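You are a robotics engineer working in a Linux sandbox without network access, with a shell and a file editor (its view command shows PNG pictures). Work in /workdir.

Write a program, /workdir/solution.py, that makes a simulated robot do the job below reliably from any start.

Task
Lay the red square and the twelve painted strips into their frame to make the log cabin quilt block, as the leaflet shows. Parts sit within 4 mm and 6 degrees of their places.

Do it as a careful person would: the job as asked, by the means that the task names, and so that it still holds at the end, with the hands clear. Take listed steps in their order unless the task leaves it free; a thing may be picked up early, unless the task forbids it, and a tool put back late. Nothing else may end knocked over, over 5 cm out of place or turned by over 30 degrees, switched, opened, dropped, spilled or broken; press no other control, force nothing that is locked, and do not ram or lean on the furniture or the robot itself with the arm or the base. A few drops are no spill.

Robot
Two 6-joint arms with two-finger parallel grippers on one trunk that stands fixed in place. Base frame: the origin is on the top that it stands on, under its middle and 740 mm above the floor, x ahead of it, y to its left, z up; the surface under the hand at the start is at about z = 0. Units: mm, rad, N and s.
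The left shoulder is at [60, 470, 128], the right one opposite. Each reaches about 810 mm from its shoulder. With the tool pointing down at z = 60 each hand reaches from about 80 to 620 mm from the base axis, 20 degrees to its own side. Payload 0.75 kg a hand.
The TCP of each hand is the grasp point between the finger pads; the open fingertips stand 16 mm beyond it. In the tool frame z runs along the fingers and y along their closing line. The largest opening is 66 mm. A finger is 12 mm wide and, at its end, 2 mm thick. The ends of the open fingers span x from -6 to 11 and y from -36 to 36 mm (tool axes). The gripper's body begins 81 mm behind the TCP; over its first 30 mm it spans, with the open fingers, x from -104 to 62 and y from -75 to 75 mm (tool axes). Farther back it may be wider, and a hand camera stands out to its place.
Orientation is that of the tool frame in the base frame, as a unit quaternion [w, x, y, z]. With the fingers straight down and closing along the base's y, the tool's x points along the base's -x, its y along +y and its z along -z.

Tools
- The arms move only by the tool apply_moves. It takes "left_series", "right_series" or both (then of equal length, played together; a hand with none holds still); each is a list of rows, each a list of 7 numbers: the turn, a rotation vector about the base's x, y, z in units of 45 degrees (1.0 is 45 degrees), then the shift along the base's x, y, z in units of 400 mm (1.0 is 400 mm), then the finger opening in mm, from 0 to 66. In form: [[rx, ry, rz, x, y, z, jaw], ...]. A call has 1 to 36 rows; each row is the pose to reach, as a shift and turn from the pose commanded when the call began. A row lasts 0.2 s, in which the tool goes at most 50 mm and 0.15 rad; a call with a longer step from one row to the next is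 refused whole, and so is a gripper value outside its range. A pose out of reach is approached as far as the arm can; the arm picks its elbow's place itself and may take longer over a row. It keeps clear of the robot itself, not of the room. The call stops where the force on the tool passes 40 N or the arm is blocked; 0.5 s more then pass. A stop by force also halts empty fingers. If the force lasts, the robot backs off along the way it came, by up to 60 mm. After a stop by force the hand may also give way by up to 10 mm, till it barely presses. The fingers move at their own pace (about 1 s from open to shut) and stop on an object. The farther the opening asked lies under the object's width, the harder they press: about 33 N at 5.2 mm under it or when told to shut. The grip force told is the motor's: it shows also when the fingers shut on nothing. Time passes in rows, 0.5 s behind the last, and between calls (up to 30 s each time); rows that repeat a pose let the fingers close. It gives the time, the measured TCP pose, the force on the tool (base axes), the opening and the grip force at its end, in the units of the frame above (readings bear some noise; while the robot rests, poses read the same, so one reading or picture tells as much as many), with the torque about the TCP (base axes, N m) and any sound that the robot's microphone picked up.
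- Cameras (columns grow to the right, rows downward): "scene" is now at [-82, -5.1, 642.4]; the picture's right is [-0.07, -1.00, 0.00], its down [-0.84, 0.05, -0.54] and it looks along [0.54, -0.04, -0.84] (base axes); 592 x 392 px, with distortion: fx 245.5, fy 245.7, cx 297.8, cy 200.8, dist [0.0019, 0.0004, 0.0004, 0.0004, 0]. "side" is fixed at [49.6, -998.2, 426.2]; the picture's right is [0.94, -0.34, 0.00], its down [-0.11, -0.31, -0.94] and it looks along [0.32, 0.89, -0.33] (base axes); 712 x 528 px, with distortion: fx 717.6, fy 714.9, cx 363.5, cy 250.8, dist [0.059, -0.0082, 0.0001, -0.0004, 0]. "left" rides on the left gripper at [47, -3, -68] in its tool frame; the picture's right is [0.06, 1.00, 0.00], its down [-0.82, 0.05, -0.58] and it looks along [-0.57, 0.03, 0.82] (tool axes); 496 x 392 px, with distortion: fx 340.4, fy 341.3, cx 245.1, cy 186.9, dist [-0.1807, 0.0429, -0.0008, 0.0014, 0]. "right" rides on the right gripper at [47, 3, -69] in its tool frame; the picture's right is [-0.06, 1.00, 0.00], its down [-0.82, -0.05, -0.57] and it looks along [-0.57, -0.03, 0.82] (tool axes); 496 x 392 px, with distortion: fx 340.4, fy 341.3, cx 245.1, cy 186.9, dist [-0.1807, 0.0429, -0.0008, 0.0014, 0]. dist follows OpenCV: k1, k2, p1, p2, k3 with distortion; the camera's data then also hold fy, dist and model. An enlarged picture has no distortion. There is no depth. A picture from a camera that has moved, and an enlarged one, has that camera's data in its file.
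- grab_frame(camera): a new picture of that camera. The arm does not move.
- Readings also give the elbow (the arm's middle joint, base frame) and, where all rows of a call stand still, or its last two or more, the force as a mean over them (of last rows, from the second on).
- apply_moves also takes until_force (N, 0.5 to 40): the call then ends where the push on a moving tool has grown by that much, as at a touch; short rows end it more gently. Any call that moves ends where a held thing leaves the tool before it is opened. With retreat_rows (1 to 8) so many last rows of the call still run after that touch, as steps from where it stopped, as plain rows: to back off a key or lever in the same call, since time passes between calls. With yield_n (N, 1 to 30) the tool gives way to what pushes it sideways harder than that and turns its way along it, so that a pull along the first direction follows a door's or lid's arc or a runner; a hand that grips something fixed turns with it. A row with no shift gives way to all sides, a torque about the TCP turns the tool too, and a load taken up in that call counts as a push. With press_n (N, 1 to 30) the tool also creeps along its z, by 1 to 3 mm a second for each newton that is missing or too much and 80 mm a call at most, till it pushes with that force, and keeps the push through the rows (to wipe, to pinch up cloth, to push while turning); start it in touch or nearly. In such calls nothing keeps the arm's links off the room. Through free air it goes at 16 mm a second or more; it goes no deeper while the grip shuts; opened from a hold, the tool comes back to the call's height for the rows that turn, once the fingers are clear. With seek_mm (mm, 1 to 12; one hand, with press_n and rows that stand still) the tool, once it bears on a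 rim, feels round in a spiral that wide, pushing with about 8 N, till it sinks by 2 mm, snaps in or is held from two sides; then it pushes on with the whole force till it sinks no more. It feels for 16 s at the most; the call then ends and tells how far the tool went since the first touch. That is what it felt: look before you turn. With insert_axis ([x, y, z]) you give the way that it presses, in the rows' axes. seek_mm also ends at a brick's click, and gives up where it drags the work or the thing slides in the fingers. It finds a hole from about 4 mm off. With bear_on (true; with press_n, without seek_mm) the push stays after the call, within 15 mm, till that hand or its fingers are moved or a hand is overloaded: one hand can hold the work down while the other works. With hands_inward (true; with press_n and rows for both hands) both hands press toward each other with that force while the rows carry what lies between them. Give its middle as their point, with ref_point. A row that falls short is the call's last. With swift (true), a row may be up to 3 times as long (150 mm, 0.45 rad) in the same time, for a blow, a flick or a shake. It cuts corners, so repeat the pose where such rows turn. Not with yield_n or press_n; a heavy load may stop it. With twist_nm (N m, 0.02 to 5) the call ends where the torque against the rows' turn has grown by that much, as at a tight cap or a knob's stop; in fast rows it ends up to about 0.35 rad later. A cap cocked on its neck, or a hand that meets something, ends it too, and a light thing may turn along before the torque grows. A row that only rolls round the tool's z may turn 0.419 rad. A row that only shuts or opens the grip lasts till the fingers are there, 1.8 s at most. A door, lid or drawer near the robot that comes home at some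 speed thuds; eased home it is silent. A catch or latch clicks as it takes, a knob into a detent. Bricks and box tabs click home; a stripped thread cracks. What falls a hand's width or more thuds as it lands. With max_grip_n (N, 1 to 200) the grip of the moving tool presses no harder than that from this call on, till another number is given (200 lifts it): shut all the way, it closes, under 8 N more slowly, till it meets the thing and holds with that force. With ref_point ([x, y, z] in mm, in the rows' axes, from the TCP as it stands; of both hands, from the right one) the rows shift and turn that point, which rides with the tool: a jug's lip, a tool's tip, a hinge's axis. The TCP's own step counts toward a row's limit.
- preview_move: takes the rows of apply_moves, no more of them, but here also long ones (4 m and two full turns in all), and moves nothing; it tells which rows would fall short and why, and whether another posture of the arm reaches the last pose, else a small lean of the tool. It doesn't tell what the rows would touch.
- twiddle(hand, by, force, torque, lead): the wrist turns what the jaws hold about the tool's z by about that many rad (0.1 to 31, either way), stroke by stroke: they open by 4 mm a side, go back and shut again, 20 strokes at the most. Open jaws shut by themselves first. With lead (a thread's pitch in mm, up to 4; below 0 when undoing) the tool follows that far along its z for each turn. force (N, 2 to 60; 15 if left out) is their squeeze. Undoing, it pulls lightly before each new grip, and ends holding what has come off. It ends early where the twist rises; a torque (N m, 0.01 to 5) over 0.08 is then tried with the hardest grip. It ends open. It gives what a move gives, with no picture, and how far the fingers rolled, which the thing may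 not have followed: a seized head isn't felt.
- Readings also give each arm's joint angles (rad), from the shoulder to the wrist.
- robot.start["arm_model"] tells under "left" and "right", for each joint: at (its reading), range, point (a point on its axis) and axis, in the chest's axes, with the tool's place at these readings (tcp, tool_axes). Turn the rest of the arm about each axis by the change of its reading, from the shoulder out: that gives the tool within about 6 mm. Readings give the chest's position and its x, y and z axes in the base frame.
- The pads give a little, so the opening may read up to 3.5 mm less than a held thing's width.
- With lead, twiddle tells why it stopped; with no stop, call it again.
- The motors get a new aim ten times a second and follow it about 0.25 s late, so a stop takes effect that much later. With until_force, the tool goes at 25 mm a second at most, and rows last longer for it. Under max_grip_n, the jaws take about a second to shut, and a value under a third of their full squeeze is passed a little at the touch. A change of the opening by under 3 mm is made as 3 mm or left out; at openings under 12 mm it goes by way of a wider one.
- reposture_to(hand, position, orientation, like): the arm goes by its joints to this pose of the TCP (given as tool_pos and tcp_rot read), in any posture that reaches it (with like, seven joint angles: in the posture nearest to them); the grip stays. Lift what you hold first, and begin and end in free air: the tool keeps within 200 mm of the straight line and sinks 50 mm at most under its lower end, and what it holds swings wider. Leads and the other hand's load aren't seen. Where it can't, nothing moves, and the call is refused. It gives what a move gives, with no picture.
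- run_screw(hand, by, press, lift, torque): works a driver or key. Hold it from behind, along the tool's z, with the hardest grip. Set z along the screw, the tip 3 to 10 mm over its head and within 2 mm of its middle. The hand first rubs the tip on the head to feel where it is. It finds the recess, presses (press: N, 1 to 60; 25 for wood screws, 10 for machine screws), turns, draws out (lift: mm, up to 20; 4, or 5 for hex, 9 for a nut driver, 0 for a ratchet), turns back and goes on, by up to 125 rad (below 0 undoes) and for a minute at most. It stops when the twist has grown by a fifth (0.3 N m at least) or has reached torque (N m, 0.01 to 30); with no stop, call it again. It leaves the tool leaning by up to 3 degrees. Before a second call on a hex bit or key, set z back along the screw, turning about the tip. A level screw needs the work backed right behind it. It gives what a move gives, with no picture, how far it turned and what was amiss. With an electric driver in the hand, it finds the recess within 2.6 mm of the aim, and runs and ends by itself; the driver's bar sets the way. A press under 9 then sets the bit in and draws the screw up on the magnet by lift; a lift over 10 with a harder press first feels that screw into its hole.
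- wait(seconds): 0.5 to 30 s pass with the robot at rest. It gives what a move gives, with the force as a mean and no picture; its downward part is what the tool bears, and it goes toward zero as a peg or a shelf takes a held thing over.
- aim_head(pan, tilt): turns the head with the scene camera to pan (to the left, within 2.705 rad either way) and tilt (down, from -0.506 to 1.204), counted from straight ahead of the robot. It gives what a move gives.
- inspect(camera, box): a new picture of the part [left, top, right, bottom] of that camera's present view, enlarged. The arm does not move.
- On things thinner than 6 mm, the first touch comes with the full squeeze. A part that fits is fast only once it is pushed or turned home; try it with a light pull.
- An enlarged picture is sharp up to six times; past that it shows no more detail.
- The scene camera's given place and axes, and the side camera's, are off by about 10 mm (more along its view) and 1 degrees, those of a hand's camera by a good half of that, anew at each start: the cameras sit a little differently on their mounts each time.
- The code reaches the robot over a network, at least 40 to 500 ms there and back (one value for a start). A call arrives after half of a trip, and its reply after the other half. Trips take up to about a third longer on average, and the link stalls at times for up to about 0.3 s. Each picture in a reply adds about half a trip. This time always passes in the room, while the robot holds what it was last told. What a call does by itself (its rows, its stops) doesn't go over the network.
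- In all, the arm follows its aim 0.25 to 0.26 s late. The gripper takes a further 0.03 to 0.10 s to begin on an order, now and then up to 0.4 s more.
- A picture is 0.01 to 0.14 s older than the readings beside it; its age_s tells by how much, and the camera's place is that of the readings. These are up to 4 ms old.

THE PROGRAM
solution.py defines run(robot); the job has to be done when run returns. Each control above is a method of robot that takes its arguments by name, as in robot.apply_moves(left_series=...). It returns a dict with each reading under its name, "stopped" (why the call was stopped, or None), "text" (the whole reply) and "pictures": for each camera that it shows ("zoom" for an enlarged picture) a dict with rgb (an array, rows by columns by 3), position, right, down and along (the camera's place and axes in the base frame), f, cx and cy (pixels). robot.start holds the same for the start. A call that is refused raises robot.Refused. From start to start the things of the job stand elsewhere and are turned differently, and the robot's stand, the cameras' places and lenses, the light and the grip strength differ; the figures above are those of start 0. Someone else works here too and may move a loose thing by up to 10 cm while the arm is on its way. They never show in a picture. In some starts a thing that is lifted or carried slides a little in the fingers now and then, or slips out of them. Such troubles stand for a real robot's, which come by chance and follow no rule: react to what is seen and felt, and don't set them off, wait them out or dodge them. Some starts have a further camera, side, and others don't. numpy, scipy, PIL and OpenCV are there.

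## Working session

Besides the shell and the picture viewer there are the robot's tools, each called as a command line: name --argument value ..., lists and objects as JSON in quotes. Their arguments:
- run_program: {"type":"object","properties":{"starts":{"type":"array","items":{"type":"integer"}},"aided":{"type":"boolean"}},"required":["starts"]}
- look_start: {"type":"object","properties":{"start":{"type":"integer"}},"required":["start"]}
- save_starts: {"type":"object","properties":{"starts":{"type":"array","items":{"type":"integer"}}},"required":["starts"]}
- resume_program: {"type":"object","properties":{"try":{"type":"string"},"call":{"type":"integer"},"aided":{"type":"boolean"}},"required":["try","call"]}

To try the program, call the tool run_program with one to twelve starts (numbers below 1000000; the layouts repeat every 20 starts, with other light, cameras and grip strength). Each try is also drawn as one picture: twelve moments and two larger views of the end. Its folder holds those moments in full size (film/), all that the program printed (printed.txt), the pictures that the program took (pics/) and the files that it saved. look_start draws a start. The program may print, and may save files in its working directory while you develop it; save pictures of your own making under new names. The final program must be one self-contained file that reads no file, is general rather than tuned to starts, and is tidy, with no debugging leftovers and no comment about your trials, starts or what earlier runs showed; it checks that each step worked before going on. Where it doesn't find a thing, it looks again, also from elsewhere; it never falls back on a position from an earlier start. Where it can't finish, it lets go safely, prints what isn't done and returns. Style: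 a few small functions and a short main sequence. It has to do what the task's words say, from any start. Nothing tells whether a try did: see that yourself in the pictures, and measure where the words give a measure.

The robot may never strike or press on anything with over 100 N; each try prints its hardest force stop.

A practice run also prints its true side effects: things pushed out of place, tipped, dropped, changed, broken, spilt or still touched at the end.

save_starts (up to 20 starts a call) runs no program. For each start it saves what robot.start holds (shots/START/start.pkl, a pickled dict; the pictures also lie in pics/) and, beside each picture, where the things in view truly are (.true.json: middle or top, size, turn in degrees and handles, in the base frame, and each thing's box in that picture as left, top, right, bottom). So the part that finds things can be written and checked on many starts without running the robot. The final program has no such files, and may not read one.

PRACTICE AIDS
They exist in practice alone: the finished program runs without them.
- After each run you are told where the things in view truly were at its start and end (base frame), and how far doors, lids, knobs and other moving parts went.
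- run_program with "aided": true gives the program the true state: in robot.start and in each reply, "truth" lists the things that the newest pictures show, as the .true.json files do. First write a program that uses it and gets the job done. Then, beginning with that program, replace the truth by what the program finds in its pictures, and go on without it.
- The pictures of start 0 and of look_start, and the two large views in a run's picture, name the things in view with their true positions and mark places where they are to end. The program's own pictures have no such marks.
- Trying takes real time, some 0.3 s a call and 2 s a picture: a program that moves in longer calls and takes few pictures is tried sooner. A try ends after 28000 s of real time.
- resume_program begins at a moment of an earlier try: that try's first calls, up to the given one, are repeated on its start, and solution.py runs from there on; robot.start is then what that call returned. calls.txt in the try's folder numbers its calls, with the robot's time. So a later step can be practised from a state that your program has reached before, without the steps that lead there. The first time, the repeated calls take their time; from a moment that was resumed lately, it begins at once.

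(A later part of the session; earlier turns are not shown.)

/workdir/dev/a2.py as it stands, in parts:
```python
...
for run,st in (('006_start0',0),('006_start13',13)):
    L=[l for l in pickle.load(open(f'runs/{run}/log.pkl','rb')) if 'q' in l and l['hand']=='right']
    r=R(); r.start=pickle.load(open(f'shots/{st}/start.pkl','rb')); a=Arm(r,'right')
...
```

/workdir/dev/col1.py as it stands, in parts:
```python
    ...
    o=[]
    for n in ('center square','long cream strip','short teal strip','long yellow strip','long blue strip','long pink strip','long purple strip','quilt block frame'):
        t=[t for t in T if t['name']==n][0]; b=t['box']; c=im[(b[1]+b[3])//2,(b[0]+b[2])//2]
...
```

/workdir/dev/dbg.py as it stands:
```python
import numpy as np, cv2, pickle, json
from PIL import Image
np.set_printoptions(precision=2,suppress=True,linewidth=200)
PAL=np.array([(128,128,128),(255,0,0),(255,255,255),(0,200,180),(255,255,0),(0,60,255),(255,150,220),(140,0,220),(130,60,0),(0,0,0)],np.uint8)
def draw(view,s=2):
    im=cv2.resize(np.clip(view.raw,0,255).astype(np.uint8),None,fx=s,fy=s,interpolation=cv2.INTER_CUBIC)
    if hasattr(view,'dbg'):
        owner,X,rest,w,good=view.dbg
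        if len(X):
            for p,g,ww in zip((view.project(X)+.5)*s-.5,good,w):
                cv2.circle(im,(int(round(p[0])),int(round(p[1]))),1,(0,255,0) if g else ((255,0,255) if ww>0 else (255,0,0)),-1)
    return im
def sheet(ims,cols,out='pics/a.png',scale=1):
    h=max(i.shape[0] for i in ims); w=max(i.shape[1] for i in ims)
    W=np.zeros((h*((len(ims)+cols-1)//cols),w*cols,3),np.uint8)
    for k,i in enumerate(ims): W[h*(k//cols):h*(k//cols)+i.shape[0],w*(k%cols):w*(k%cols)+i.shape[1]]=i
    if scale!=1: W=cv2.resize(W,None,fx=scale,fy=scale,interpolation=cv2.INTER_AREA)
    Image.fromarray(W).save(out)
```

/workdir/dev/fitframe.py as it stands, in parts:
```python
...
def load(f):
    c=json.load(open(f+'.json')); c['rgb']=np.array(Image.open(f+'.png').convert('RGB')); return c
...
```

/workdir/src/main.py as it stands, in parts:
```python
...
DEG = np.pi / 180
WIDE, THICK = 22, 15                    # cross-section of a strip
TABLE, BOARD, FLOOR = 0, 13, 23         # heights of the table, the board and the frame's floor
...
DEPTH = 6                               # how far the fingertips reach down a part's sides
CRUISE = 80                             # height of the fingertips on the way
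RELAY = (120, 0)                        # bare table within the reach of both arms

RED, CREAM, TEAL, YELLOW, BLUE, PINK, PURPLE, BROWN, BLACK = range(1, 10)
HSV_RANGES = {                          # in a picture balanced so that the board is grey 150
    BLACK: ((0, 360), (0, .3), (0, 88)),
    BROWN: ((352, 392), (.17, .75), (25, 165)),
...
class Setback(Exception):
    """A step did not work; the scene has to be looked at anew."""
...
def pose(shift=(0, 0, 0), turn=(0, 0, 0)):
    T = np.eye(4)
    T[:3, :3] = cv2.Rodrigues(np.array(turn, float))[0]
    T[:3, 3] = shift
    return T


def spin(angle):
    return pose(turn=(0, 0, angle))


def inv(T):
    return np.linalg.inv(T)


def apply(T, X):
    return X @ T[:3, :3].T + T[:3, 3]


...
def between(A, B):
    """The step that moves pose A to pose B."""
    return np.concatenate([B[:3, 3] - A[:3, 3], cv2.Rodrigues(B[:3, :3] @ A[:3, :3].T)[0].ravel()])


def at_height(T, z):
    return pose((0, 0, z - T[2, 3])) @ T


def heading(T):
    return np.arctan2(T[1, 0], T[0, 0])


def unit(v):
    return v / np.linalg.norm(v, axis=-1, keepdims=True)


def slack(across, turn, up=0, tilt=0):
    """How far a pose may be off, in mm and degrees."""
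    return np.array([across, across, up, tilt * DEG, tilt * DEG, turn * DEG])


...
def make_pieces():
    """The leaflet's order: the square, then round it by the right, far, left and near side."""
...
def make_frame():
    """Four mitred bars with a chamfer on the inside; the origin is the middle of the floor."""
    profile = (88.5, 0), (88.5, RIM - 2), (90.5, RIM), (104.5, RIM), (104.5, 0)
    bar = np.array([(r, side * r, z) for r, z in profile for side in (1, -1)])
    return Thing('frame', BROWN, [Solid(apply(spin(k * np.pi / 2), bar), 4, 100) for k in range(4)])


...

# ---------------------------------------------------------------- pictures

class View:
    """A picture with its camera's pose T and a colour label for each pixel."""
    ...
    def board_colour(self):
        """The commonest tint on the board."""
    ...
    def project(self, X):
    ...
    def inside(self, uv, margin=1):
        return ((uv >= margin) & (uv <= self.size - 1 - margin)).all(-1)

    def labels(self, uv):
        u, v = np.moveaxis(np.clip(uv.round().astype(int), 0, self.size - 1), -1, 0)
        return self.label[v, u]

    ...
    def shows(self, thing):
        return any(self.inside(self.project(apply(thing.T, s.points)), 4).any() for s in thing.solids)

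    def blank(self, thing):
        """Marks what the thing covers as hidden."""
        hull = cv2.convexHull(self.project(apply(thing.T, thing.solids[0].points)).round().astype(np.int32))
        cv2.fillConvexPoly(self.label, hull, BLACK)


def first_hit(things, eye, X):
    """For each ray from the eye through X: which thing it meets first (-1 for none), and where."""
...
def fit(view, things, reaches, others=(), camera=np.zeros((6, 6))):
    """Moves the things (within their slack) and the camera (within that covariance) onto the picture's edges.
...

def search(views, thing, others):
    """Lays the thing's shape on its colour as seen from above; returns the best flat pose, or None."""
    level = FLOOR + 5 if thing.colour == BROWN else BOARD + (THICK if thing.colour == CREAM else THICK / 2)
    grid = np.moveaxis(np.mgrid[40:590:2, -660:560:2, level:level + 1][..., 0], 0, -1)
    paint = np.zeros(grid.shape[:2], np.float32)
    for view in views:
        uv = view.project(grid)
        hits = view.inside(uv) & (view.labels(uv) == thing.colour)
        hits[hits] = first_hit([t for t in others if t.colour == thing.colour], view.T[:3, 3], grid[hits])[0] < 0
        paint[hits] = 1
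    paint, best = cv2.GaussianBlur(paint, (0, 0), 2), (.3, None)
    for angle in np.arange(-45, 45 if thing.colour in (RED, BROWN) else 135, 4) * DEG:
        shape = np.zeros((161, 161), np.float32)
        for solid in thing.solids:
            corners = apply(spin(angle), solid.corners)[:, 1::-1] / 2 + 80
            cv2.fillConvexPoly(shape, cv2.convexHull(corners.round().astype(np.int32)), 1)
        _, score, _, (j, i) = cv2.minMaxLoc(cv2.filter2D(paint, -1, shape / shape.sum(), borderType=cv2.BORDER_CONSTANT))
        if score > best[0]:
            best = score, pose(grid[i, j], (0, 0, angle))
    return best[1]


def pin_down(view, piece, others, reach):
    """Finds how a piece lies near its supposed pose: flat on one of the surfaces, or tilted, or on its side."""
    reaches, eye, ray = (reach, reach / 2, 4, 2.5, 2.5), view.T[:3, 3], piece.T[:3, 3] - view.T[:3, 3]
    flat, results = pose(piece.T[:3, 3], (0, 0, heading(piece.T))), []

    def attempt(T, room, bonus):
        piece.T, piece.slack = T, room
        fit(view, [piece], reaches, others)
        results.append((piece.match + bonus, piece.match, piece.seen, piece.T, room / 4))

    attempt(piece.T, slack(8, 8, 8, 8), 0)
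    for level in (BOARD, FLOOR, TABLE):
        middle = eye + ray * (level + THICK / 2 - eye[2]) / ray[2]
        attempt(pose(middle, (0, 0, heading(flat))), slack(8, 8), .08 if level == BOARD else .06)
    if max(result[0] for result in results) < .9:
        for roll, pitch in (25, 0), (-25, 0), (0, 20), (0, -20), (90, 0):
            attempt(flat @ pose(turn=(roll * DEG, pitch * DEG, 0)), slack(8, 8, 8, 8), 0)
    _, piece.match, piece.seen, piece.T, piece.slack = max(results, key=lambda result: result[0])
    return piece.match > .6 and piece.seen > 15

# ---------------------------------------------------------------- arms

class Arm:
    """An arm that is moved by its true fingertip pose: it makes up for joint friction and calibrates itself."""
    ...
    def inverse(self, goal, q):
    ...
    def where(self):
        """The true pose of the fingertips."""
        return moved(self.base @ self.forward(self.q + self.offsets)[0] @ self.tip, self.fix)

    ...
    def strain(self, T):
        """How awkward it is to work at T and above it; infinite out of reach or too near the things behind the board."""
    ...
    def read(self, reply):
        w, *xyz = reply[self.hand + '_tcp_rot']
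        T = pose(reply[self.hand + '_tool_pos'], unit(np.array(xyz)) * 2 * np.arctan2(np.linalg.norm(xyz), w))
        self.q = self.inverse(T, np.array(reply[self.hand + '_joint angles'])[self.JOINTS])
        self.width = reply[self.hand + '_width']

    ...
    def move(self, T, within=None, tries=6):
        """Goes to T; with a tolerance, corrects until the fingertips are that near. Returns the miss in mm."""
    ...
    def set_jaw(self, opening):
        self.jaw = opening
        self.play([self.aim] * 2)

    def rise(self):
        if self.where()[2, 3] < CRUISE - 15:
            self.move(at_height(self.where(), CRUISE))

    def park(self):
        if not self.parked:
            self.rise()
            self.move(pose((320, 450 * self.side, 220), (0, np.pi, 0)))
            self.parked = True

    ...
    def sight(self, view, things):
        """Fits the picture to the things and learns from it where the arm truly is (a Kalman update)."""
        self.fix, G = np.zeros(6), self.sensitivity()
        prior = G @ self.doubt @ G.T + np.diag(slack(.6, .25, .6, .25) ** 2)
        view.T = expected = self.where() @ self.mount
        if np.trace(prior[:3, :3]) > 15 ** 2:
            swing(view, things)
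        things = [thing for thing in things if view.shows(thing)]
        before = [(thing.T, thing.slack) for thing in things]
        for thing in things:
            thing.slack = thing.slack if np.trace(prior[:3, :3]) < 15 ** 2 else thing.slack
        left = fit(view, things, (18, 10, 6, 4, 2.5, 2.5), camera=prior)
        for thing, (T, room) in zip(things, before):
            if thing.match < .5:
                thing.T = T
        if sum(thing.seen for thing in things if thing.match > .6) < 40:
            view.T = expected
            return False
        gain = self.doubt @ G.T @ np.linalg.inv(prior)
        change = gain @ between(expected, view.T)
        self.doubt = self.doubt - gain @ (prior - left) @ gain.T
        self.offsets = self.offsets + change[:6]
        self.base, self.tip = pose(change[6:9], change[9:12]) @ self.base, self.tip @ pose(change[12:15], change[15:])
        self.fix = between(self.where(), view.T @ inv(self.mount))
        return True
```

```bash
cd /workdir; python - <<'EOF'
s=open('src/main.py').read()
s=s.replace("""        before = [(thing.T, thing.slack) for thing in things]
        for thing in things:
            thing.slack = thing.slack if np.trace(prior[:3, :3]) < 15 ** 2 else thing.slack
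        left = fit(view, things, (18, 10, 6, 4, 2.5, 2.5), camera=prior)
        for thing, (T, room) in zip(things, before):
""","""        if not things:
            return False
        before = [thing.T for thing in things]
        left = fit(view, things, (18, 10, 6, 4, 2.5, 2.5), camera=prior)
        for thing, T in zip(things, before):
""")
s=s.replace("RELAY = (120, 0)                        # bare table within the reach of both arms\n","")
s+='''

# ---------------------------------------------------------------- the job

def grips(piece):
    """Ways to hold a piece, the best first: their cost and the fingertips' pose on the piece."""
    options = []
    for lean, share in product((0, 10, -10, 20, -20, 30, -30), (0, .15, -.15, .3, -.3)):
        height = THICK / 2 - DEPTH + 2 * abs(np.sin(lean * DEG))
        options.append(((lean / 13) ** 2 + (share / .18) ** 2, pose((share * piece.size[0], 0, height), (0, np.pi + lean * DEG, 0))))
    return sorted(options, key=lambda option: option[0])


def easiest(arm, piece, T, grip):
    """The least strain with which the arm holds the piece at T, and the turn of the piece that gives it."""
    return min(((arm.strain(T @ turn @ grip), turn) for turn in piece.turns), key=lambda option: option[0])


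class Job:
    """What is known of the scene, and the steps of the work."""

    def __init__(self, robot):
        self.robot, self.frame, self.pieces = robot, make_frame(), make_pieces()
        self.arms = [Arm(robot, 'right'), Arm(robot, 'left')]
        self.overview = self.scene_fix = self.builder = None

    def things(self, but=None):
        return [t for t in [self.frame] + self.pieces if t.T is not None and t is not but]

    def use(self, arm):
        for other in self.arms:
            if other is not arm:
                other.park()
        arm.rise()

    def scene_views(self):
        """Three enlarged pictures that cover the board."""
        self.use(None)
        if self.overview is None:
            self.robot.aim_head(pan=-.12, tilt=.95)
            self.overview = View(self.robot.grab_frame(camera='scene')['pictures']['scene'])
        views = []
        for y in (280, -50, -380):
            uv = self.overview.project(np.array(list(product((90, 610), (y - 240, y + 240), [BOARD]))))
            box = np.r_[np.maximum(uv.min(0), 0), np.minimum(uv.max(0), self.overview.size)].astype(int).tolist()
            views.append(View(self.robot.inspect(camera='scene', box=box)['pictures']['zoom'], self.overview.grey))
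        return views

    def find_frame(self, views):
        """Finds the frame; the first time, its known size also sets the scene camera right."""
        frame, first = self.frame, self.scene_fix is None
        for view in views * (not first):
            view.T = self.scene_fix @ view.T
        T = search(views, frame, [])
        if T is None:
            raise Setback('the frame is not in sight')
        view, frame.T, frame.slack = best_view(views, T), at_height(T, FLOOR), slack(30, 5)
        given = view.T
        fit(view, [frame], (10, 6, 4, 2.5, 2.5), camera=first * np.diag(slack(8, .6, 8, .6) ** 2))
        if frame.match < .5:
            raise Setback('the frame is not clear')
        if first:
            self.scene_fix, view.T = view.T @ inv(given), given
            for view in views:
                view.T = self.scene_fix @ view.T
        frame.slack = slack(2, .7)

    def find_pieces(self, views, pieces):
        """Finds these pieces, the longer of each colour first; those that are not seen get no pose."""
        for piece in pieces:
            piece.T = None
        for piece in reversed(pieces):
            piece.T = search(views, piece, self.things())
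            if piece.T is not None and not pin_down(best_view(views, piece.T), piece, self.things(piece), 10):
                piece.T = None

    def survey(self):
        views = self.scene_views()
        self.find_frame(views)
        for piece in self.pieces:
            if piece.laid:
                piece.T = self.frame.T @ piece.place
        self.find_pieces(views, [piece for piece in self.pieces if not piece.laid])
        self.builder = None

    def look(self, arm):
        """Takes a picture with the hand camera and measures the held piece, the arm and what lies round."""
        view = arm.view()
        if piece := arm.held:
            piece.T, piece.slack = arm.where() @ arm.hold, slack(3, 2, 3, 3)
            fit(view, [piece], (25, 12, 6, 3, 2.5))
            if piece.match < .5:
                raise Setback(f'the {piece.name} is not well in hand')
            arm.hold = inv(arm.where()) @ piece.T
            view.blank(piece)
        arm.sight(view, self.things(arm.held))
        return view

    def watch(self, arm, target, turn=0):
        """Looks at a point of the table from well above."""
        way = target[:2] - arm.points[0, :2]
        spot = arm.points[0, :2] + unit(way) * min(np.linalg.norm(way) - 50, 500)
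        self.use(arm)
        arm.jaw = 66
        arm.move(pose((*spot, 160), (0, 0, np.arctan2(way[1], way[0]) + turn)) @ pose(turn=(0, np.pi, 0)))
        return self.look(arm)

    def calibrate(self):
        for arm in reversed(self.arms):
            for target, turn in ((self.frame.T[:3, 3], 0), (np.array([400, 280 * arm.side - 50]), 1.5), (self.frame.T[:3, 3], -1)):
                self.watch(arm, target, turn * arm.side)

    def misfit(self, piece):
        """How far a piece is from its place, in the place's axes."""
        offs = [between(np.eye(4), inv(self.frame.T @ piece.place) @ piece.T @ turn) for turn in piece.turns]
        return min(offs, key=lambda off: np.linalg.norm(off[3:]))

    def check_block(self, arm):
        view = self.watch(arm, self.frame.T[:3, 3])
        if self.frame.match < .6:
            raise Setback('the frame has moved')
        for piece in self.pieces:
            if piece.laid and piece.match < .7:
                pin_down(view, piece, self.things(piece), 12)
        self.builder = arm

    def relay_pose(self, piece):
        return pose((135, 0, TABLE + THICK / 2), (0, 0, np.pi / 2))

    def plan(self, arm, piece, source, target):
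        """The cheapest way for this arm to carry the piece from source to target: cost and grip."""
        best = np.inf, None
        for cost, grip in grips(piece):
            if cost < best[0] and (cost := cost + easiest(arm, piece, source, grip)[0]) < best[0]:
                if (cost := cost + easiest(arm, piece, target, grip)[0]) < best[0]:
                    best = cost, grip
        return best

    def pick(self, arm, piece, grip):
        self.use(arm)
        arm.jaw = 66
        grip = easiest(arm, piece, piece.T, grip)[1] @ grip
        arm.move(at_height(piece.T @ grip, CRUISE))
        view = self.look(arm)
        if piece.match < .8 and not pin_down(view, piece, self.things(piece), 25):
            raise Setback(f'the {piece.name} is not where it was')
        arm.jaw = piece.size[1] + 13
        arm.move(piece.T @ pose((0, 0, DEPTH + 8)) @ grip, 2.5, 3)
        arm.move(piece.T @ grip, 1.5)
        arm.set_jaw(0)
        if not -5 < arm.width - piece.size[1] < 3:
            raise Setback(f'the fingers missed the {piece.name}')
        arm.held, arm.hold = piece, inv(arm.where()) @ piece.T
        arm.hold[1, 3] = 0
        arm.rise()

    def release(self, arm):
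        piece = arm.held
        piece.T, arm.held = arm.where() @ arm.hold, None
        arm.set_jaw(min(66, arm.width + 12))
        arm.rise()

    def put_aside(self, arm):
        piece = arm.held
        target = self.relay_pose(piece)
        target = target @ easiest(arm, piece, target, inv(arm.hold))[1]
        arm.move(at_height(target @ inv(arm.hold), CRUISE))
        arm.move(pose((0, 0, 14)) @ target @ inv(arm.hold))
        arm.move(pose((0, 0, 1)) @ target @ inv(arm.hold), 2.5, 3)
        self.release(arm)
        piece.T, piece.slack = target, slack(4, 3)

    def lay(self, arm):
        piece = arm.held
        turn = easiest(arm, piece, self.frame.T @ piece.place, inv(arm.hold))[1]

        def at(along, out, up):
            return self.frame.T @ piece.place @ pose((along, out, up)) @ turn @ inv(arm.hold)

        outer = piece.colour in (PINK, PURPLE)
        arm.move(at_height(at(0, 4, 0), CRUISE))
        self.look(arm)
        if self.frame.match < .5:
            raise Setback('the frame has moved')
        arm.move(at(0, 4, 21), 2.5, 3)
        self.look(arm)
        depth = THICK / 2 - inv(arm.hold)[2, 3]
        along = self.lengthwise(piece)
        arm.move(at(along, 4, 11.5), 1.3)
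        arm.move(at(along, -2 if piece.colour == PURPLE else -1 if outer else -.3, 11.5), 1.2)
        arm.move(at(along, -.5 if outer else 0, depth + 1.5), 2, 2)
        self.release(arm)
        piece.T, piece.slack, piece.laid = self.frame.T @ piece.place, slack(2, 2), True

    def lengthwise(self, piece):
        """A strip that ends at one wall keeps a little away from it."""
        middle = (piece.place[:3, 3] @ piece.place[:3, 0])
        return -1.2 * np.sign(round(middle)) if abs(middle) + piece.size[0] / 2 > 87 else 0

    def bring(self, piece):
        """Lays a piece, by way of the other arm where no one arm reaches both ends of the way."""
        place, relay = self.frame.T @ piece.place, self.relay_pose(piece)
        direct = min(((*self.plan(arm, piece, piece.T, place), arm) for arm in self.arms), key=lambda p: p[0] + (p[2] is not self.builder))
        first = min(((*self.plan(arm, piece, piece.T, relay), arm) for arm in self.arms), key=lambda p: p[0])
        second = min(((*self.plan(arm, piece, relay, place), arm) for arm in self.arms), key=lambda p: p[0] + (p[2] is not self.builder))
        if direct[0] > first[0] + second[0] + 4:
            self.pick(first[2], piece, first[1])
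            self.put_aside(first[2])
            direct = second
        if direct[1] is None:
            raise Setback(f'the {piece.name} is out of reach')
        arm = direct[2]
        if self.builder is not arm:
            self.check_block(arm)
        self.pick(arm, piece, direct[1])
        self.lay(arm)
        self.check_block(arm)


def best_view(views, T):
    return min(views, key=lambda view: np.linalg.norm(view.project(T[:3, 3]) / view.size - .5))


def run(robot):
    job = Job(robot)
    job.survey()
    job.calibrate()
    for piece in job.pieces:
        for _ in range(3):
            try:
                if piece.T is None:
                    raise Setback(f'the {piece.name} is not in sight')
                job.bring(piece)
                break
            except Setback as setback:
                print(setback)
                for arm in job.arms:
                    if arm.held and arm.width > 10:
                        job.put_aside(arm)
                    elif arm.jaw == 0:
                        arm.held = None
                        arm.set_jaw(40)
                job.survey()
    job.use(None)
'''
open('src/main.py','w').write(s)
EOF
cat > dev/wrap.py <<'EOF'


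# ---- development wrapper
import pickle as _pk, time as _time, traceback as _tb
np.set_printoptions(precision=1, suppress=True, linewidth=200)
_D = np.array([1, 1, 1, DEG, DEG, DEG])
class _Rec:
    def __init__(s, robot):
        s.robot, s.start, s.Refused, s.log, s.n, s.truth = robot, robot.start, robot.Refused, [], 0, {}
        s.t = 0
    def __getattr__(s, name):
        def call(**kw):
            r = getattr(s.robot, name)(**kw)
            s.n += 1
            s.t = r.get('t', s.t)
            for t in r.get('truth') or []: s.truth[t['name'].replace('center', 'red').replace('quilt block ', '')] = t
            c = {k: v for k, v in r.items() if k != 'pictures'}
            c['pictures'] = {k: {a: b for a, b in p.items() if a != 'rgb'} for k, p in (r.get('pictures') or {}).items()}
            s.log.append((name, kw, c))
            return r
        return call
_R = [None]
def _say(*a): print(f'[{_R[0].n} {_R[0].t:.0f}s]', *a)
def _hook(cls, name, after):
    old = getattr(cls, name)
    def new(self, *a, **k):
        n0 = _R[0].n
        out = old(self, *a, **k)
        after(self, out, _R[0].n - n0, *a, **k)
        return out
    setattr(cls, name, new)
def _sh(n): return ''.join(w[:1] if w in ('short', 'long') else w[:3] for w in n.split()[:2]) if 'strip' in n else n[:5]
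def _show(t): return f'{_sh(t.name)} ' + ('None' if t.T is None else f'{t.T[:3,3]} {heading(t.T)/DEG:.1f} tilt {np.arccos(min(1,abs(t.T[2,2])))/DEG:.0f} m{t.match:.2f}')
def _survey(job, out, n, *a, **k):
    for t in [job.frame] + job.pieces:
        tr = _R[0].truth.get(t.name)
        _say('  survey', _show(t), '' if tr is None or t.T is None else f'err {t.T[:3,3]-tr["centre"]}')
_hook(Job, 'survey', _survey)
_old_sight = Arm.sight
def _sight(arm, view, things, *a, **k):
    arm.fix = np.zeros(6); T0 = arm.where()
    ok = _old_sight(arm, view, things, *a, **k)
    _say('  sight', arm.hand, ok, 'at', arm.where()[:3, 3], 'innov', between(T0, arm.where()) / _D, 'fix', arm.fix / _D,
         ' '.join(f'{_sh(t.name)}:{t.seen}/{t.match:.2f}' for t in things if view.shows(t)))
    if arm.held:
        g = inv(arm.hold)
        _say('    hold', g[:3, 3], 'rot', cv2.Rodrigues(arm.hold[:3, :3] @ (np.diag([-1, 1, -1.]) if arm.hold[1, 1] > 0 else np.diag([1, -1, -1.])))[0].ravel() / DEG, f'm {arm.held.seen}/{arm.held.match:.2f} w {arm.width}')
    return ok
Arm.sight = _sight
_hook(Arm, 'move', lambda arm, out, n, T, within=None, tries=0, **k: within and _say('    move', arm.hand, T[:3, 3], 'n', n, 'err', between(T, arm.where()) / _D))
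_hook(Arm, 'set_jaw', lambda arm, out, n, o: _say('    jaw', o, arm.width))
_hook(Job, 'pick', lambda job, out, n, arm, piece, grip, *a: _say('PICKED', arm.hand, _show(piece), 'grip', grip[:3, 3], f'lean {np.arcsin(grip[0,2])/DEG:.0f}', 'hold', inv(arm.hold)[:3, 3]))
def _blk(job, out, n, *a, **k):
    _say('BLOCK', _show(job.frame), ' '.join(f'{_sh(p.name)}{(job.misfit(p)/_D)[[0,1,2,5]]}' for p in job.pieces if p.laid))
_hook(Job, 'check_block', _blk)
_run = run
def run(robot):
    _R[0] = rec = _Rec(robot)
    t0 = _time.process_time()
    try:
        _run(rec)
    except Exception:
        _tb.print_exc(file=__import__('sys').stdout)
    _say('cpu', _time.process_time() - t0)
    if not getattr(robot, 'replay', False):
        _pk.dump(dict(start=robot.start, log=rec.log), open('rec.pkl', 'wb'))
EOF
cat > dev/build.sh <<'EOF'
cd /workdir; cat src/main.py dev/wrap.py > solution.py; python -c "import solution"
EOF
cat > dev/t8.py <<'EOF'
import sys,time,pickle; sys.path.insert(0,'src')
from main import *
np.set_printoptions(precision=1,suppress=True,linewidth=200)
class R: pass
run=sys.argv[1]
D=pickle.load(open(f'runs/{run}/log.pkl','rb')); r=R(); r.start=D['start']
t=time.time(); job=Job(r); print(time.time()-t,[ (a.mount[:3,3],a.grey) for a in job.arms])
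ov=View(D['log'][0]['pic']); views=[View(l['pic'],ov.grey) for l in D['log'][1:4]]; print(ov.grey)
t=time.time(); job.find_frame(views); print(time.time()-t,job.frame.T[:3,3],job.frame.match,between(np.eye(4),job.scene_fix)/[1,1,1,DEG,DEG,DEG])
job.find_pieces(views,job.pieces); print(time.time()-t)
tr={t['name'].replace('center','red'):t for t in r.start['truth']}
for p in job.pieces: print(p.name,p.size,p.place[:2,3],None if p.T is None else (p.T[:3,3]-tr[p.name]['centre'],(heading(p.T)/DEG-tr[p.name]['yaw']+45)%90-45,p.match,p.slack))
for l in D['log'][4:]:
    a=job.arms[l['tag']=='left']; T=np.eye(4); T[:3,:3]=l['R']; T[:3,3]=l['p']; a.q=a.inverse(T,l['q'][a.JOINTS]); a.fix=np.zeros(6); T0=a.where()
    t=time.time(); v=View(l['pic'],a.grey); ok=a.sight(v,job.things())
    print(a.hand,ok,a.where()[:3,3],between(T0,a.where())/[1,1,1,DEG,DEG,DEG],a.fix/[1,1,1,DEG,DEG,DEG],'%.1f'%(time.time()-t),np.array([x.match*100 for x in job.things() if v.shows(x)]).astype(int))
t=time.time()
for p in job.pieces: print(p.name,[job.plan(a,p,p.T,job.frame.T@p.place)[0] for a in job.arms],time.time()-t)
EOF
python dev/t8.py 005_start13
```

```text
0.12035512924194336 [(array([ 47.8,   2.3, -89.2]), array([146.5, 137.1, 122.2], dtype=float32)), (array([ 45.7, -12.1, -86.9]), array([170.9, 155.5, 140.5], dtype=float32))]
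[184.  149.6 123.1]
0.17559599876403809 [ 389.8 -103.3   23. ] 0.9691516709511568 [-4.6 -3.9 -6.6 -0.4  0.5  0. ]
4.112529754638672
red square [44 44 15] [0. 0.] (array([  1.8, -11. ,  -0.5]), np.float64(-0.4805058257692565), np.float64(0.97), array([2., 2., 0., 0., 0., 0.]))
short cream strip [44 22 15] [  0. -33.] None
long cream strip [66 22 15] [ 33. -11.] None
short teal strip [66 22 15] [11. 33.] (array([ -3.4, -11.6,  -0.5]), np.float64(-0.5933984653941877), np.float64(1.0), array([2., 2., 0., 0., 0., 0.]))
long teal strip [88 22 15] [-33.   0.] (array([ -4.9, -12. ,  -0.9]), np.float64(0.4256871638449411), np.float64(0.8951612903225806), array([2., 2., 2., 0., 0., 0.]))
short yellow strip [88 22 15] [  0. -55.] (array([  2. , -13.4,  -0.5]), np.float64(-0.4968991334293378), np.float64(0.967741935483871), array([2., 2., 0., 0., 0., 0.]))
long yellow strip [110  22  15] [ 55. -11.] (array([  0.4, -14. ,  -0.5]), np.float64(-1.1307080134215681), np.float64(0.963963963963964), array([2., 2., 0., 0., 0., 0.]))
short blue strip [110  22  15] [11. 55.] (array([  2.1, -12. ,  -0.5]), np.float64(-0.8327750225629416), np.float64(0.993103448275862), array([2., 2., 0., 0., 0., 0.]))
long blue strip [132  22  15] [-55.   0.] (array([ -3.9, -13.2,  -0.5]), np.float64(-1.0107523848422773), np.float64(1.0), array([2., 2., 0., 0., 0., 0.]))
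short pink strip [132  22  15] [  0. -77.] (array([  3.6, -13.3,  -0.5]), np.float64(-0.5823370048650958), np.float64(0.927710843373494), array([2., 2., 0., 0., 0., 0.]))
long pink strip [154  22  15] [ 77. -11.] (array([  7.3, -20. , -13.5]), np.float64(-0.7787187794563408), np.float64(0.9631578947368421), array([2., 2., 0., 0., 0., 0.]))
short purple strip [154  22  15] [11. 77.] (array([  2.8, -11.5,  -0.5]), np.float64(-0.15755803317406958), np.float64(0.9894736842105263), array([2., 2., 0., 0., 0., 0.]))
long purple strip [176  22  15] [-77.   0.] (array([  3.4, -20.9, -13.5]), np.float64(-0.5670036325801959), np.float64(0.957345971563981), array([2., 2., 0., 0., 0., 0.]))
right True [ 363.5 -127.6  153.2] [ -0.2 -15.7   1.2  -0.    0.9  -1.6] [ 0.1 -0.  -0.  -0.   0.  -0. ] 0.6 [99 96 82  0 81]
right True [ 363.8 -126.4   77. ] [-0.5  0.3 -0.4 -0.3 -0.2  0.1] [ 0.1 -0.1 -0.2 -0.1 -0.   0. ] 0.1 [ 89 100   0]
right True [ 364.5 -130.4  111.7] [-0.1 -1.1  0.2  0.2  0.5  0.1] [-0.1 -0.   0.1  0.   0.1  0. ] 0.1 [ 98  95  99  75  97  84 100]
right True [ 371.  -125.9  114.2] [ 1.3  0.4 -0.   0.1  0.2  0.4] [ 0.2  0.1 -0.   0.   0.   0.2] 0.1 [ 96  42  68 100  89  50]
right True [ 373.1 -127.5   96.8] [ 0.4  0.5  0.3  0.  -0.  -0.1] [ 0.1  0.1  0.1  0.  -0.  -0. ] 0.1 [97  0 97 85]
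right True [ 414.1 -389.6  151.9] [ 5.1  1.   0.6 -0.1 -0.1 -0. ] [ 0.2  0.   0.1 -0.  -0.1 -0. ] 0.1 [100  67  93   0]
right True [ 414.3 -391.9   81.6] [ 0.4  0.1  0.6  0.1 -0.1  0. ] [ 0.1  0.1  0.2  0.  -0.   0. ] 0.0 [100  91   0]
right True [ 413.9 -398.7  111.4] [ 0.8 -0.8  0.  -0.2 -0.1  0.4] [ 0.  -0.2 -0.  -0.1 -0.1  0.2] 0.1 [97 94 98  0 52]
right True [ 416.3 -393.1  114.5] [-0.3 -0.4 -0.1  0.1 -0.1 -0.1] [ 0.  -0.  -0.1  0.  -0.1 -0.1] 0.0 [98 99 89]
right True [ 418.8 -390.5  104.9] [ 0.1 -0.1  0.2 -0.1 -0.1  0. ] [ 0.1 -0.1  0.1 -0.1 -0.1  0. ] 0.1 [100   0  99   0]
right True [ 253.6 -219.2  154.9] [-0.9 -1.7 -0.3 -0.2  0.1 -0.5] [-0.6 -0.8 -0.  -0.1  0.1 -0.4] 0.1 [ 98  96 100  68  89  65]
right True [ 255.2 -218.3   82.5] [ 0.1 -0.4 -0.2 -0.1  0.1 -0.1] [-0.1 -0.2 -0.2 -0.1  0.1 -0. ] 0.1 [ 87  65  73 100  81   0]
right True [ 255.9 -222.5  113.2] [-0.2  0.6  0.2  0.1  0.1  0.1] [-0.2  0.2  0.1  0.   0.1  0. ] 0.1 [100  82  96 100]
right True [ 259.  -215.6  116.4] [-0.7  0.  -0.7  0.5  0.3 -0. ] [-0.4  0.4 -0.5  0.3  0.2  0. ] 0.1 [96 68 89  0  0 93]
right True [ 261.9 -217.7  104.1] [-0.9  0.3  0.1  0.1  0.1 -0.2] [-0.4 -0.  -0.1  0.1  0.1 -0.1] 0.1 [91 90 96  0 92]
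left True [296.4   8.5 153.8] [  1.  -14.9   2.4   0.4  -0.9  -2.2] [ 0.1 -0.1  0.   0.  -0.  -0. ] 0.7 [ 98  97  99 100  85]
left True [297.6   5.7  78.7] [-0.7 -0.1  0.3  0.1  0.1 -0.1] [-0.1  0.   0.   0.   0.  -0. ] 0.1 [94 98 97]
left True [301.1   5.5 113.3] [ 0.6 -0.3  0.1 -0.1 -0.3  0. ] [ 0.1 -0.   0.  -0.  -0.   0. ] 0.1 [ 97  98  70 100  70 100]
left True [297.5  12.  114.3] [0.4 1.9 1.6 0.5 0.5 0.4] [0.1 0.4 0.3 0.1 0.1 0.2] 0.1 [74 92 76]
left True [303.    4.9  98.1] [-0.2 -0.   0.7 -0.3 -0.2 -0.2] [ 0.1 -0.2  0.5 -0.1 -0.2 -0.1] 0.1 [98 92 95  0  0]
left True [417.7 185.2 147.5] [-0.6  3.  -0.2  0.3 -0.1  0. ] [ 0.   0.6  0.1  0.2 -0.   0.1] 0.1 [100  97   0  93 100]
left True [418.4 183.9  79.6] [-0.9  0.7 -0.3  0.1  0.1  0. ] [-0.2  0.2 -0.1  0.1  0.1  0. ] 0.0 [ 93   0  90 100]
left True [421.6 185.5 107.4] [-0.7  0.8  0.8  0.1  0.2  0. ] [-0.3  0.2  0.4  0.1  0.1  0. ] 0.0 [99 95 94]
left True [420.6 189.  116.1] [-0.6 -1.2 -0.6  0.2 -0.5 -0.1] [ 0.1 -0.1 -0.2  0.  -0.2 -0.1] 0.1 [86 98 95 97 91]
left True [424.3 186.4 102.1] [-0.   0.6  0.4  0.1 -0.1  0. ] [ 0.1  0.2  0.2  0.  -0.1  0. ] 0.1 [100  98  87  98]
left True [294.  268.5 160.6] [-0.2  0.4  0.4  0.1  0.   0. ] [-0.1  0.3  0.1  0.1  0.   0. ] 0.1 [ 0  0 98 95 45]
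left True [291.  268.8  84. ] [-0.4  0.6 -0.4 -0.1 -0.  -0. ] [-0.1  0.1 -0.1 -0.   0.  -0. ] 0.1 [ 73 100  97  92  44]
left True [293.1 267.9 116.7] [-0.4  0.5 -0.1  0.1  0.1  0. ] [-0.2  0.2  0.   0.1  0.1  0. ] 0.0 [68]
left True [292.4 274.3 119. ] [ 0.1  0.1 -0.4 -0.2 -0.  -0.1] [-0.  -0.1 -0.1 -0.1 -0.  -0.1] 0.1 [ 82  76  88  92 100  57  95]
left True [296.7 267.  110.7] [-0.   0.   0.7 -0.1 -0.1  0. ] [ 0.1 -0.   0.4 -0.1 -0.1  0. ] 0.1 [ 34 100  93  92 100  60  82   0  98]
red square [np.float64(5.455580798889455), np.float64(3.2351507397260395)] 0.772216796875Traceback (most recent call last):
  File "/workdir/dev/t8.py", line 18, in <module>
    for p in job.pieces: print(p.name,[job.plan(a,p,p.T,job.frame.T@p.place)[0] for a in job.arms],time.time()-t)
                                       ~~~~~~~~^^^^^^^^^^^^^^^^^^^^^^^^^^^^^
  File "/workdir/src/main.py", line 723, in plan
    if cost < best[0] and (cost := cost + easiest(arm, piece, source, grip)[0]) < best[0]:
                                          ~~~~~~~^^^^^^^^^^^^^^^^^^^^^^^^^^
  File "/workdir/src/main.py", line 605, in easiest
    return min(((arm.strain(T @ turn @ grip), turn) for turn in piece.turns), key=lambda option: option[0])
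  File "/workdir/src/main.py", line 605, in <genexpr>
    return min(((arm.strain(T @ turn @ grip), turn) for turn in piece.turns), key=lambda option: option[0])
                            ~~^~~~~~
ValueError: matmul: Input operand 0 does not have enough dimensions (has 0, gufunc core with signature (n?,k),(k,m?)->(n?,m?) requires 1)
```

```bash
cd /workdir; wc -l src/main.py; cat > dev/t9.py <<'EOF'
import sys,time,pickle; sys.path.insert(0,'src'); sys.path.insert(0,'dev')
from main import *; from dbg import *
D=pickle.load(open(f'runs/005_start13/log.pkl','rb'))
ov=View(D['log'][0]['pic']); views=[View(l['pic'],ov.grey) for l in D['log'][1:4]]
sheet([v.raw.astype(np.uint8) for v in views]+[PAL[v.label] for v in views],3,scale=.8)
for v in views:
    for X in ((209,-186,28),(217,106,28),(250,-20,13)):
        uv=v.project(np.array(X)); 
        if v.inside(uv): u,w=uv.astype(int); print(X,v.raw[w,u],v.rgb[w,u],v.board_colour())
EOF
python dev/t9.py
```

```text
833 src/main.py
(217, 106, 28) [250.56 228.21 191.2 ] [232.94 228.88 232.94] [179.99 146.12 120.21]
(250, -20, 13) [186.03 151.28 124.29] [151.64 151.73 151.43] [179.99 146.12 120.21]
(209, -186, 28) [254.35 236.19 201.37] [245.33 236.89 245.33] [182.79 148.49 122.17]
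(217, 106, 28) [251.52 225.97 189.16] [230.46 226.64 230.46] [182.79 148.49 122.17]
(250, -20, 13) [187.21 151.03 123.71] [152.6  151.48 150.72] [182.79 148.49 122.17]
(209, -186, 28) [253.59 235.13 202.41] [246.6  235.82 246.6 ] [187.3  152.02 125.41]
```

View /workdir/pics/a.png

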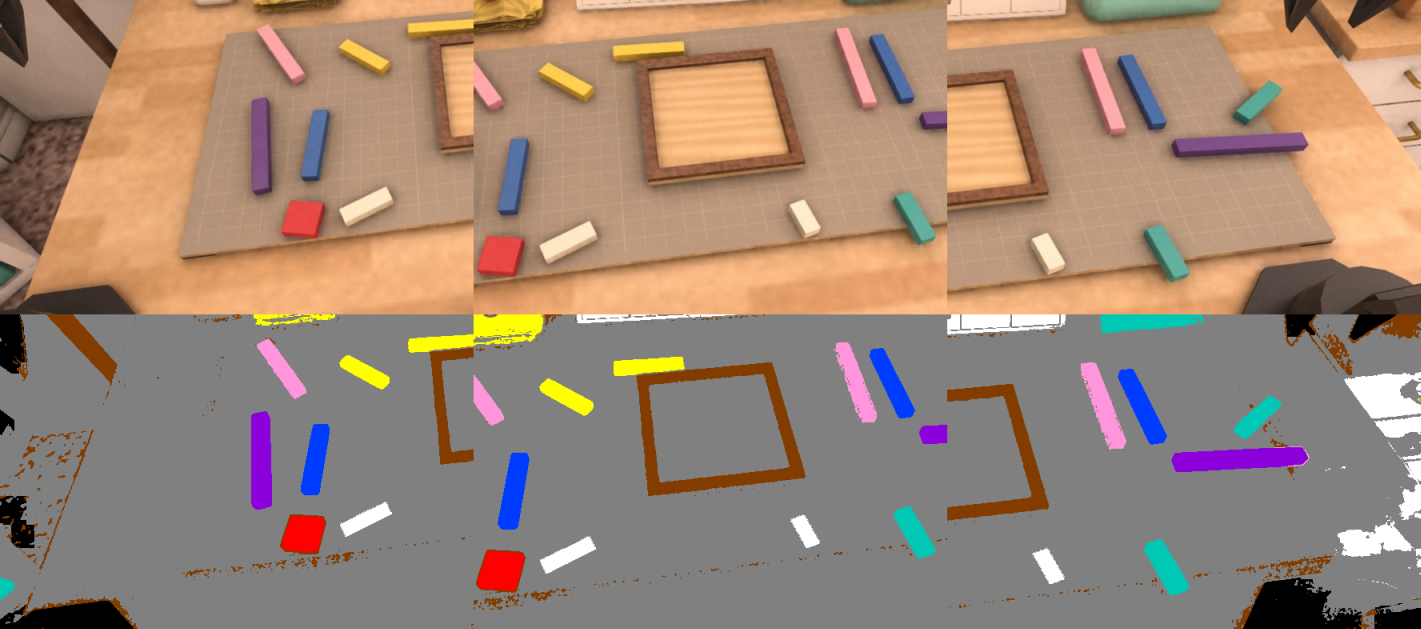

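```bash
cd /workdir; python - <<'EOF'
s=open('src/main.py').read()
a=s.index("def search(views"); b=s.index("# ---------------------------------------------------------------- arms")
s=s[:a]+'''def search(views, thing, others):
    """Lays the thing's shape on its colour as seen from above; yields the likeliest flat poses."""
    level = FLOOR + 5 if thing.colour == BROWN else BOARD + (THICK if thing.colour == CREAM else THICK / 2)
    grid = np.moveaxis(np.mgrid[40:590:2, -660:560:2, level:level + 1][..., 0], 0, -1)
    paint = np.zeros(grid.shape[:2], np.float32)
    for view in views:
        uv = view.project(grid)
        hits = view.inside(uv) & (view.labels(uv) == thing.colour)
        hits[hits] = first_hit([t for t in others if t.colour == thing.colour], view.T[:3, 3], grid[hits])[0] < 0
        paint[hits] = 1
    paint, scores = cv2.GaussianBlur(paint, (0, 0), 2), []
    angles = np.arange(0, 90 if thing.colour in (RED, BROWN) else 180, 4) * DEG - np.pi / 4
    for angle in angles:
        shape = np.zeros((171, 171), np.float32)
        for solid in thing.solids:
            corners = apply(spin(angle), solid.corners)[:, 1::-1] / 2 + 85
            cv2.fillConvexPoly(shape, cv2.convexHull(corners.round().astype(np.int32)), 1)
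        halo = cv2.dilate(shape, np.ones((15, 15))) - cv2.dilate(shape, np.ones((9, 9)))
        scores.append(cv2.filter2D(paint, -1, shape / shape.sum() - halo / halo.sum(), borderType=cv2.BORDER_CONSTANT))
    best, turn = np.max(scores, 0), np.argmax(scores, 0)
    for _ in range(3):
        _, score, _, (j, i) = cv2.minMaxLoc(best)
        if score > .25:
            yield pose(grid[i, j], (0, 0, angles[turn[i, j]]))
        cv2.circle(best, (j, i), 20, 0, -1)


def ground(view, piece, frame):
    """The height of the surface under a piece: the frame's floor, else the board if there is grey round it."""
    if abs(apply(inv(frame.T), piece.T[:3, 3])[:2]).max() < 88:
        return FLOOR
    ring = apply(piece.T, (piece.size / 2 + (15, 15, 0)) * list(product((-1, -.5, 0, .5, 1), (-1, 1), [-1])))
    return BOARD if (view.labels(view.project(ring)) == GREY).sum() >= 2 else TABLE


def pin_down(view, piece, others, reach):
    """Finds how a piece lies near its supposed pose: flat, tilted or on its side. The frame is first of the others."""
    eye, ray = view.T[:3, 3], piece.T[:3, 3] - view.T[:3, 3]
    flat = pose(eye + ray * (ground(view, piece, others[0]) + THICK / 2 - eye[2]) / ray[2], (0, 0, heading(piece.T)))
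    tilts = (0, 0), (25, 0), (-25, 0), (0, 20), (0, -20), (90, 0)
    guesses = [(flat, slack(8, 8), .1), (piece.T, slack(8, 8, 8, 8), 0)]
    guesses += [(flat @ pose(turn=(roll * DEG, pitch * DEG, 0)), slack(8, 8, 8, 8), 0) for roll, pitch in tilts]
    results = []
    for piece.T, piece.slack, bonus in guesses:
        fit(view, [piece], (reach, reach / 2, 4, 2.5, 2.5), others)
        results.append((piece.match + bonus, piece.match, piece.seen, piece.T, piece.slack / 3))
        if piece.match + bonus > .97:
            break
    _, piece.match, piece.seen, piece.T, piece.slack = max(results, key=lambda result: result[0])
    return piece.match > .6 and piece.seen > 15


'''+s[b:]
s=s.replace("BROWN, BLACK = range(1, 10)","BROWN, BLACK, GREY = range(1, 11)")
s=s.replace("""    BLACK: ((0, 360), (0, .3), (0, 88)),""","""    GREY: ((0, 360), (0, .1), (88, 190)),
    BLACK: ((0, 360), (0, .3), (0, 88)),""")
s=s.replace("""        T = search(views, frame, [])
""","""        T = next(search(views, frame, []), None)
""")
s=s.replace("""            piece.T = search(views, piece, self.things())
            if piece.T is not None and not pin_down(best_view(views, piece.T), piece, self.things(piece), 10):
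                piece.T = None
""","""            for piece.T in search(views, piece, self.things()):
                if pin_down(best_view(views, piece.T), piece, self.things(piece), 10):
                    break
            else:
                piece.T = None
""")
open('src/main.py','w').write(s)
EOF
sed -i 's/(0,0,0)\],np.uint8)/(0,0,0),(170,170,170)],np.uint8)/' dev/dbg.py
python dev/t8.py 005_start13 | grep -v "^left\|^right"
sh dev/build.sh; cat >> solution.py <<'EOF'
def _run(robot):
    job = Job(robot)
    job.survey()
    job.calibrate()
EOF
```

```text
0.1225287914276123 [(array([ 47.8,   2.3, -89.2]), array([146.5, 137.1, 122.2], dtype=float32)), (array([ 45.7, -12.1, -86.9]), array([170.9, 155.5, 140.5], dtype=float32))]
[184.  149.6 123.1]
0.1973280906677246 [ 389.9 -103.3   23. ] 0.9691516709511568 [-4.4 -3.9 -6.6 -0.4  0.5  0. ]
4.116836071014404
red square [44 44 15] [0. 0.] (array([  1.9, -11. ,  -0.5]), np.float64(-0.48124045131112325), np.float64(0.97), array([2.7, 2.7, 0. , 0. , 0. , 0. ]))
short cream strip [44 22 15] [  0. -33.] (array([ -2. , -11.8,  -0.5]), np.float64(-0.2586493022928096), np.float64(0.9565217391304348), array([2.7, 2.7, 0. , 0. , 0. , 0. ]))
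long cream strip [66 22 15] [ 33. -11.] (array([  0.9, -11.6,  -0.5]), np.float64(-0.6239965183865763), np.float64(0.9666666666666667), array([2.7, 2.7, 0. , 0. , 0. , 0. ]))
short teal strip [66 22 15] [11. 33.] (array([ -3.2, -11.6,  -0.5]), np.float64(-0.5922552302031363), np.float64(1.0), array([2.7, 2.7, 0. , 0. , 0. , 0. ]))
long teal strip [88 22 15] [-33.   0.] (array([ -5.6, -12.4,  -0.5]), np.float64(0.051184408300514406), np.float64(0.75), array([2.7, 2.7, 0. , 0. , 0. , 0. ]))
short yellow strip [88 22 15] [  0. -55.] (array([  2.2, -13.4,  -0.5]), np.float64(-0.495648499988647), np.float64(0.967741935483871), array([2.7, 2.7, 0. , 0. , 0. , 0. ]))
long yellow strip [110  22  15] [ 55. -11.] (array([  0.5, -14. ,  -0.5]), np.float64(-1.1804749781024242), np.float64(0.963963963963964), array([2.7, 2.7, 0. , 0. , 0. , 0. ]))
short blue strip [110  22  15] [11. 55.] (array([  2.2, -12. ,  -0.5]), np.float64(-0.8302730523909361), np.float64(0.993103448275862), array([2.7, 2.7, 0. , 0. , 0. , 0. ]))
long blue strip [132  22  15] [-55.   0.] (array([ -3.8, -13.3,  -0.5]), np.float64(-1.0103124345029642), np.float64(1.0), array([2.7, 2.7, 0. , 0. , 0. , 0. ]))
short pink strip [132  22  15] [  0. -77.] (array([  3.8, -13.3,  -0.5]), np.float64(-0.5859485348985345), np.float64(0.9216867469879518), array([2.7, 2.7, 0. , 0. , 0. , 0. ]))
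long pink strip [154  22  15] [ 77. -11.] (array([ -3.2, -13.4,  -0.5]), np.float64(-0.8528851957458699), np.float64(0.9368421052631579), array([2.7, 2.7, 0. , 0. , 0. , 0. ]))
short purple strip [154  22  15] [11. 77.] (array([  2.9, -11.5,  -0.5]), np.float64(-0.1562779041464637), np.float64(0.9894736842105263), array([2.7, 2.7, 0. , 0. , 0. , 0. ]))
long purple strip [176  22  15] [-77.   0.] (array([ -4.9, -12.5,  -0.5]), np.float64(-0.48262967149611313), np.float64(0.9241706161137441), array([2.7, 2.7, 0. , 0. , 0. , 0. ]))
red square [np.float64(5.455767389884683), np.float64(3.3587520334036727)] 0.7468228340148926
short cream strip [np.float64(0.16343283496907862), inf] 1.0107831954956055
long cream strip [np.float64(0.750652631226495), np.float64(5.993013909814262)] 1.3142671585083008
short teal strip [np.float64(0.15711423643391653), inf] 1.575995683670044
long teal strip [np.float64(0.1457437843144617), inf] 1.840000867843628
short yellow strip [inf, inf] 2.4214375019073486
long yellow strip [np.float64(3.485433927372641), np.float64(7.080256787069485)] 2.8116400241851807
short blue strip [inf, np.float64(1.6082829217304366)] 3.1545217037200928
long blue strip [np.float64(0.08544069987864247), inf] 3.4157767295837402
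short pink strip [inf, inf] 3.94569993019104
long pink strip [np.float64(0.12331132512415516), inf] 4.203535318374634
short purple strip [inf, np.float64(0.7966067202543358)] 4.508856296539307
long purple strip [np.float64(0.20812562675369894), inf] 4.778287172317505
```

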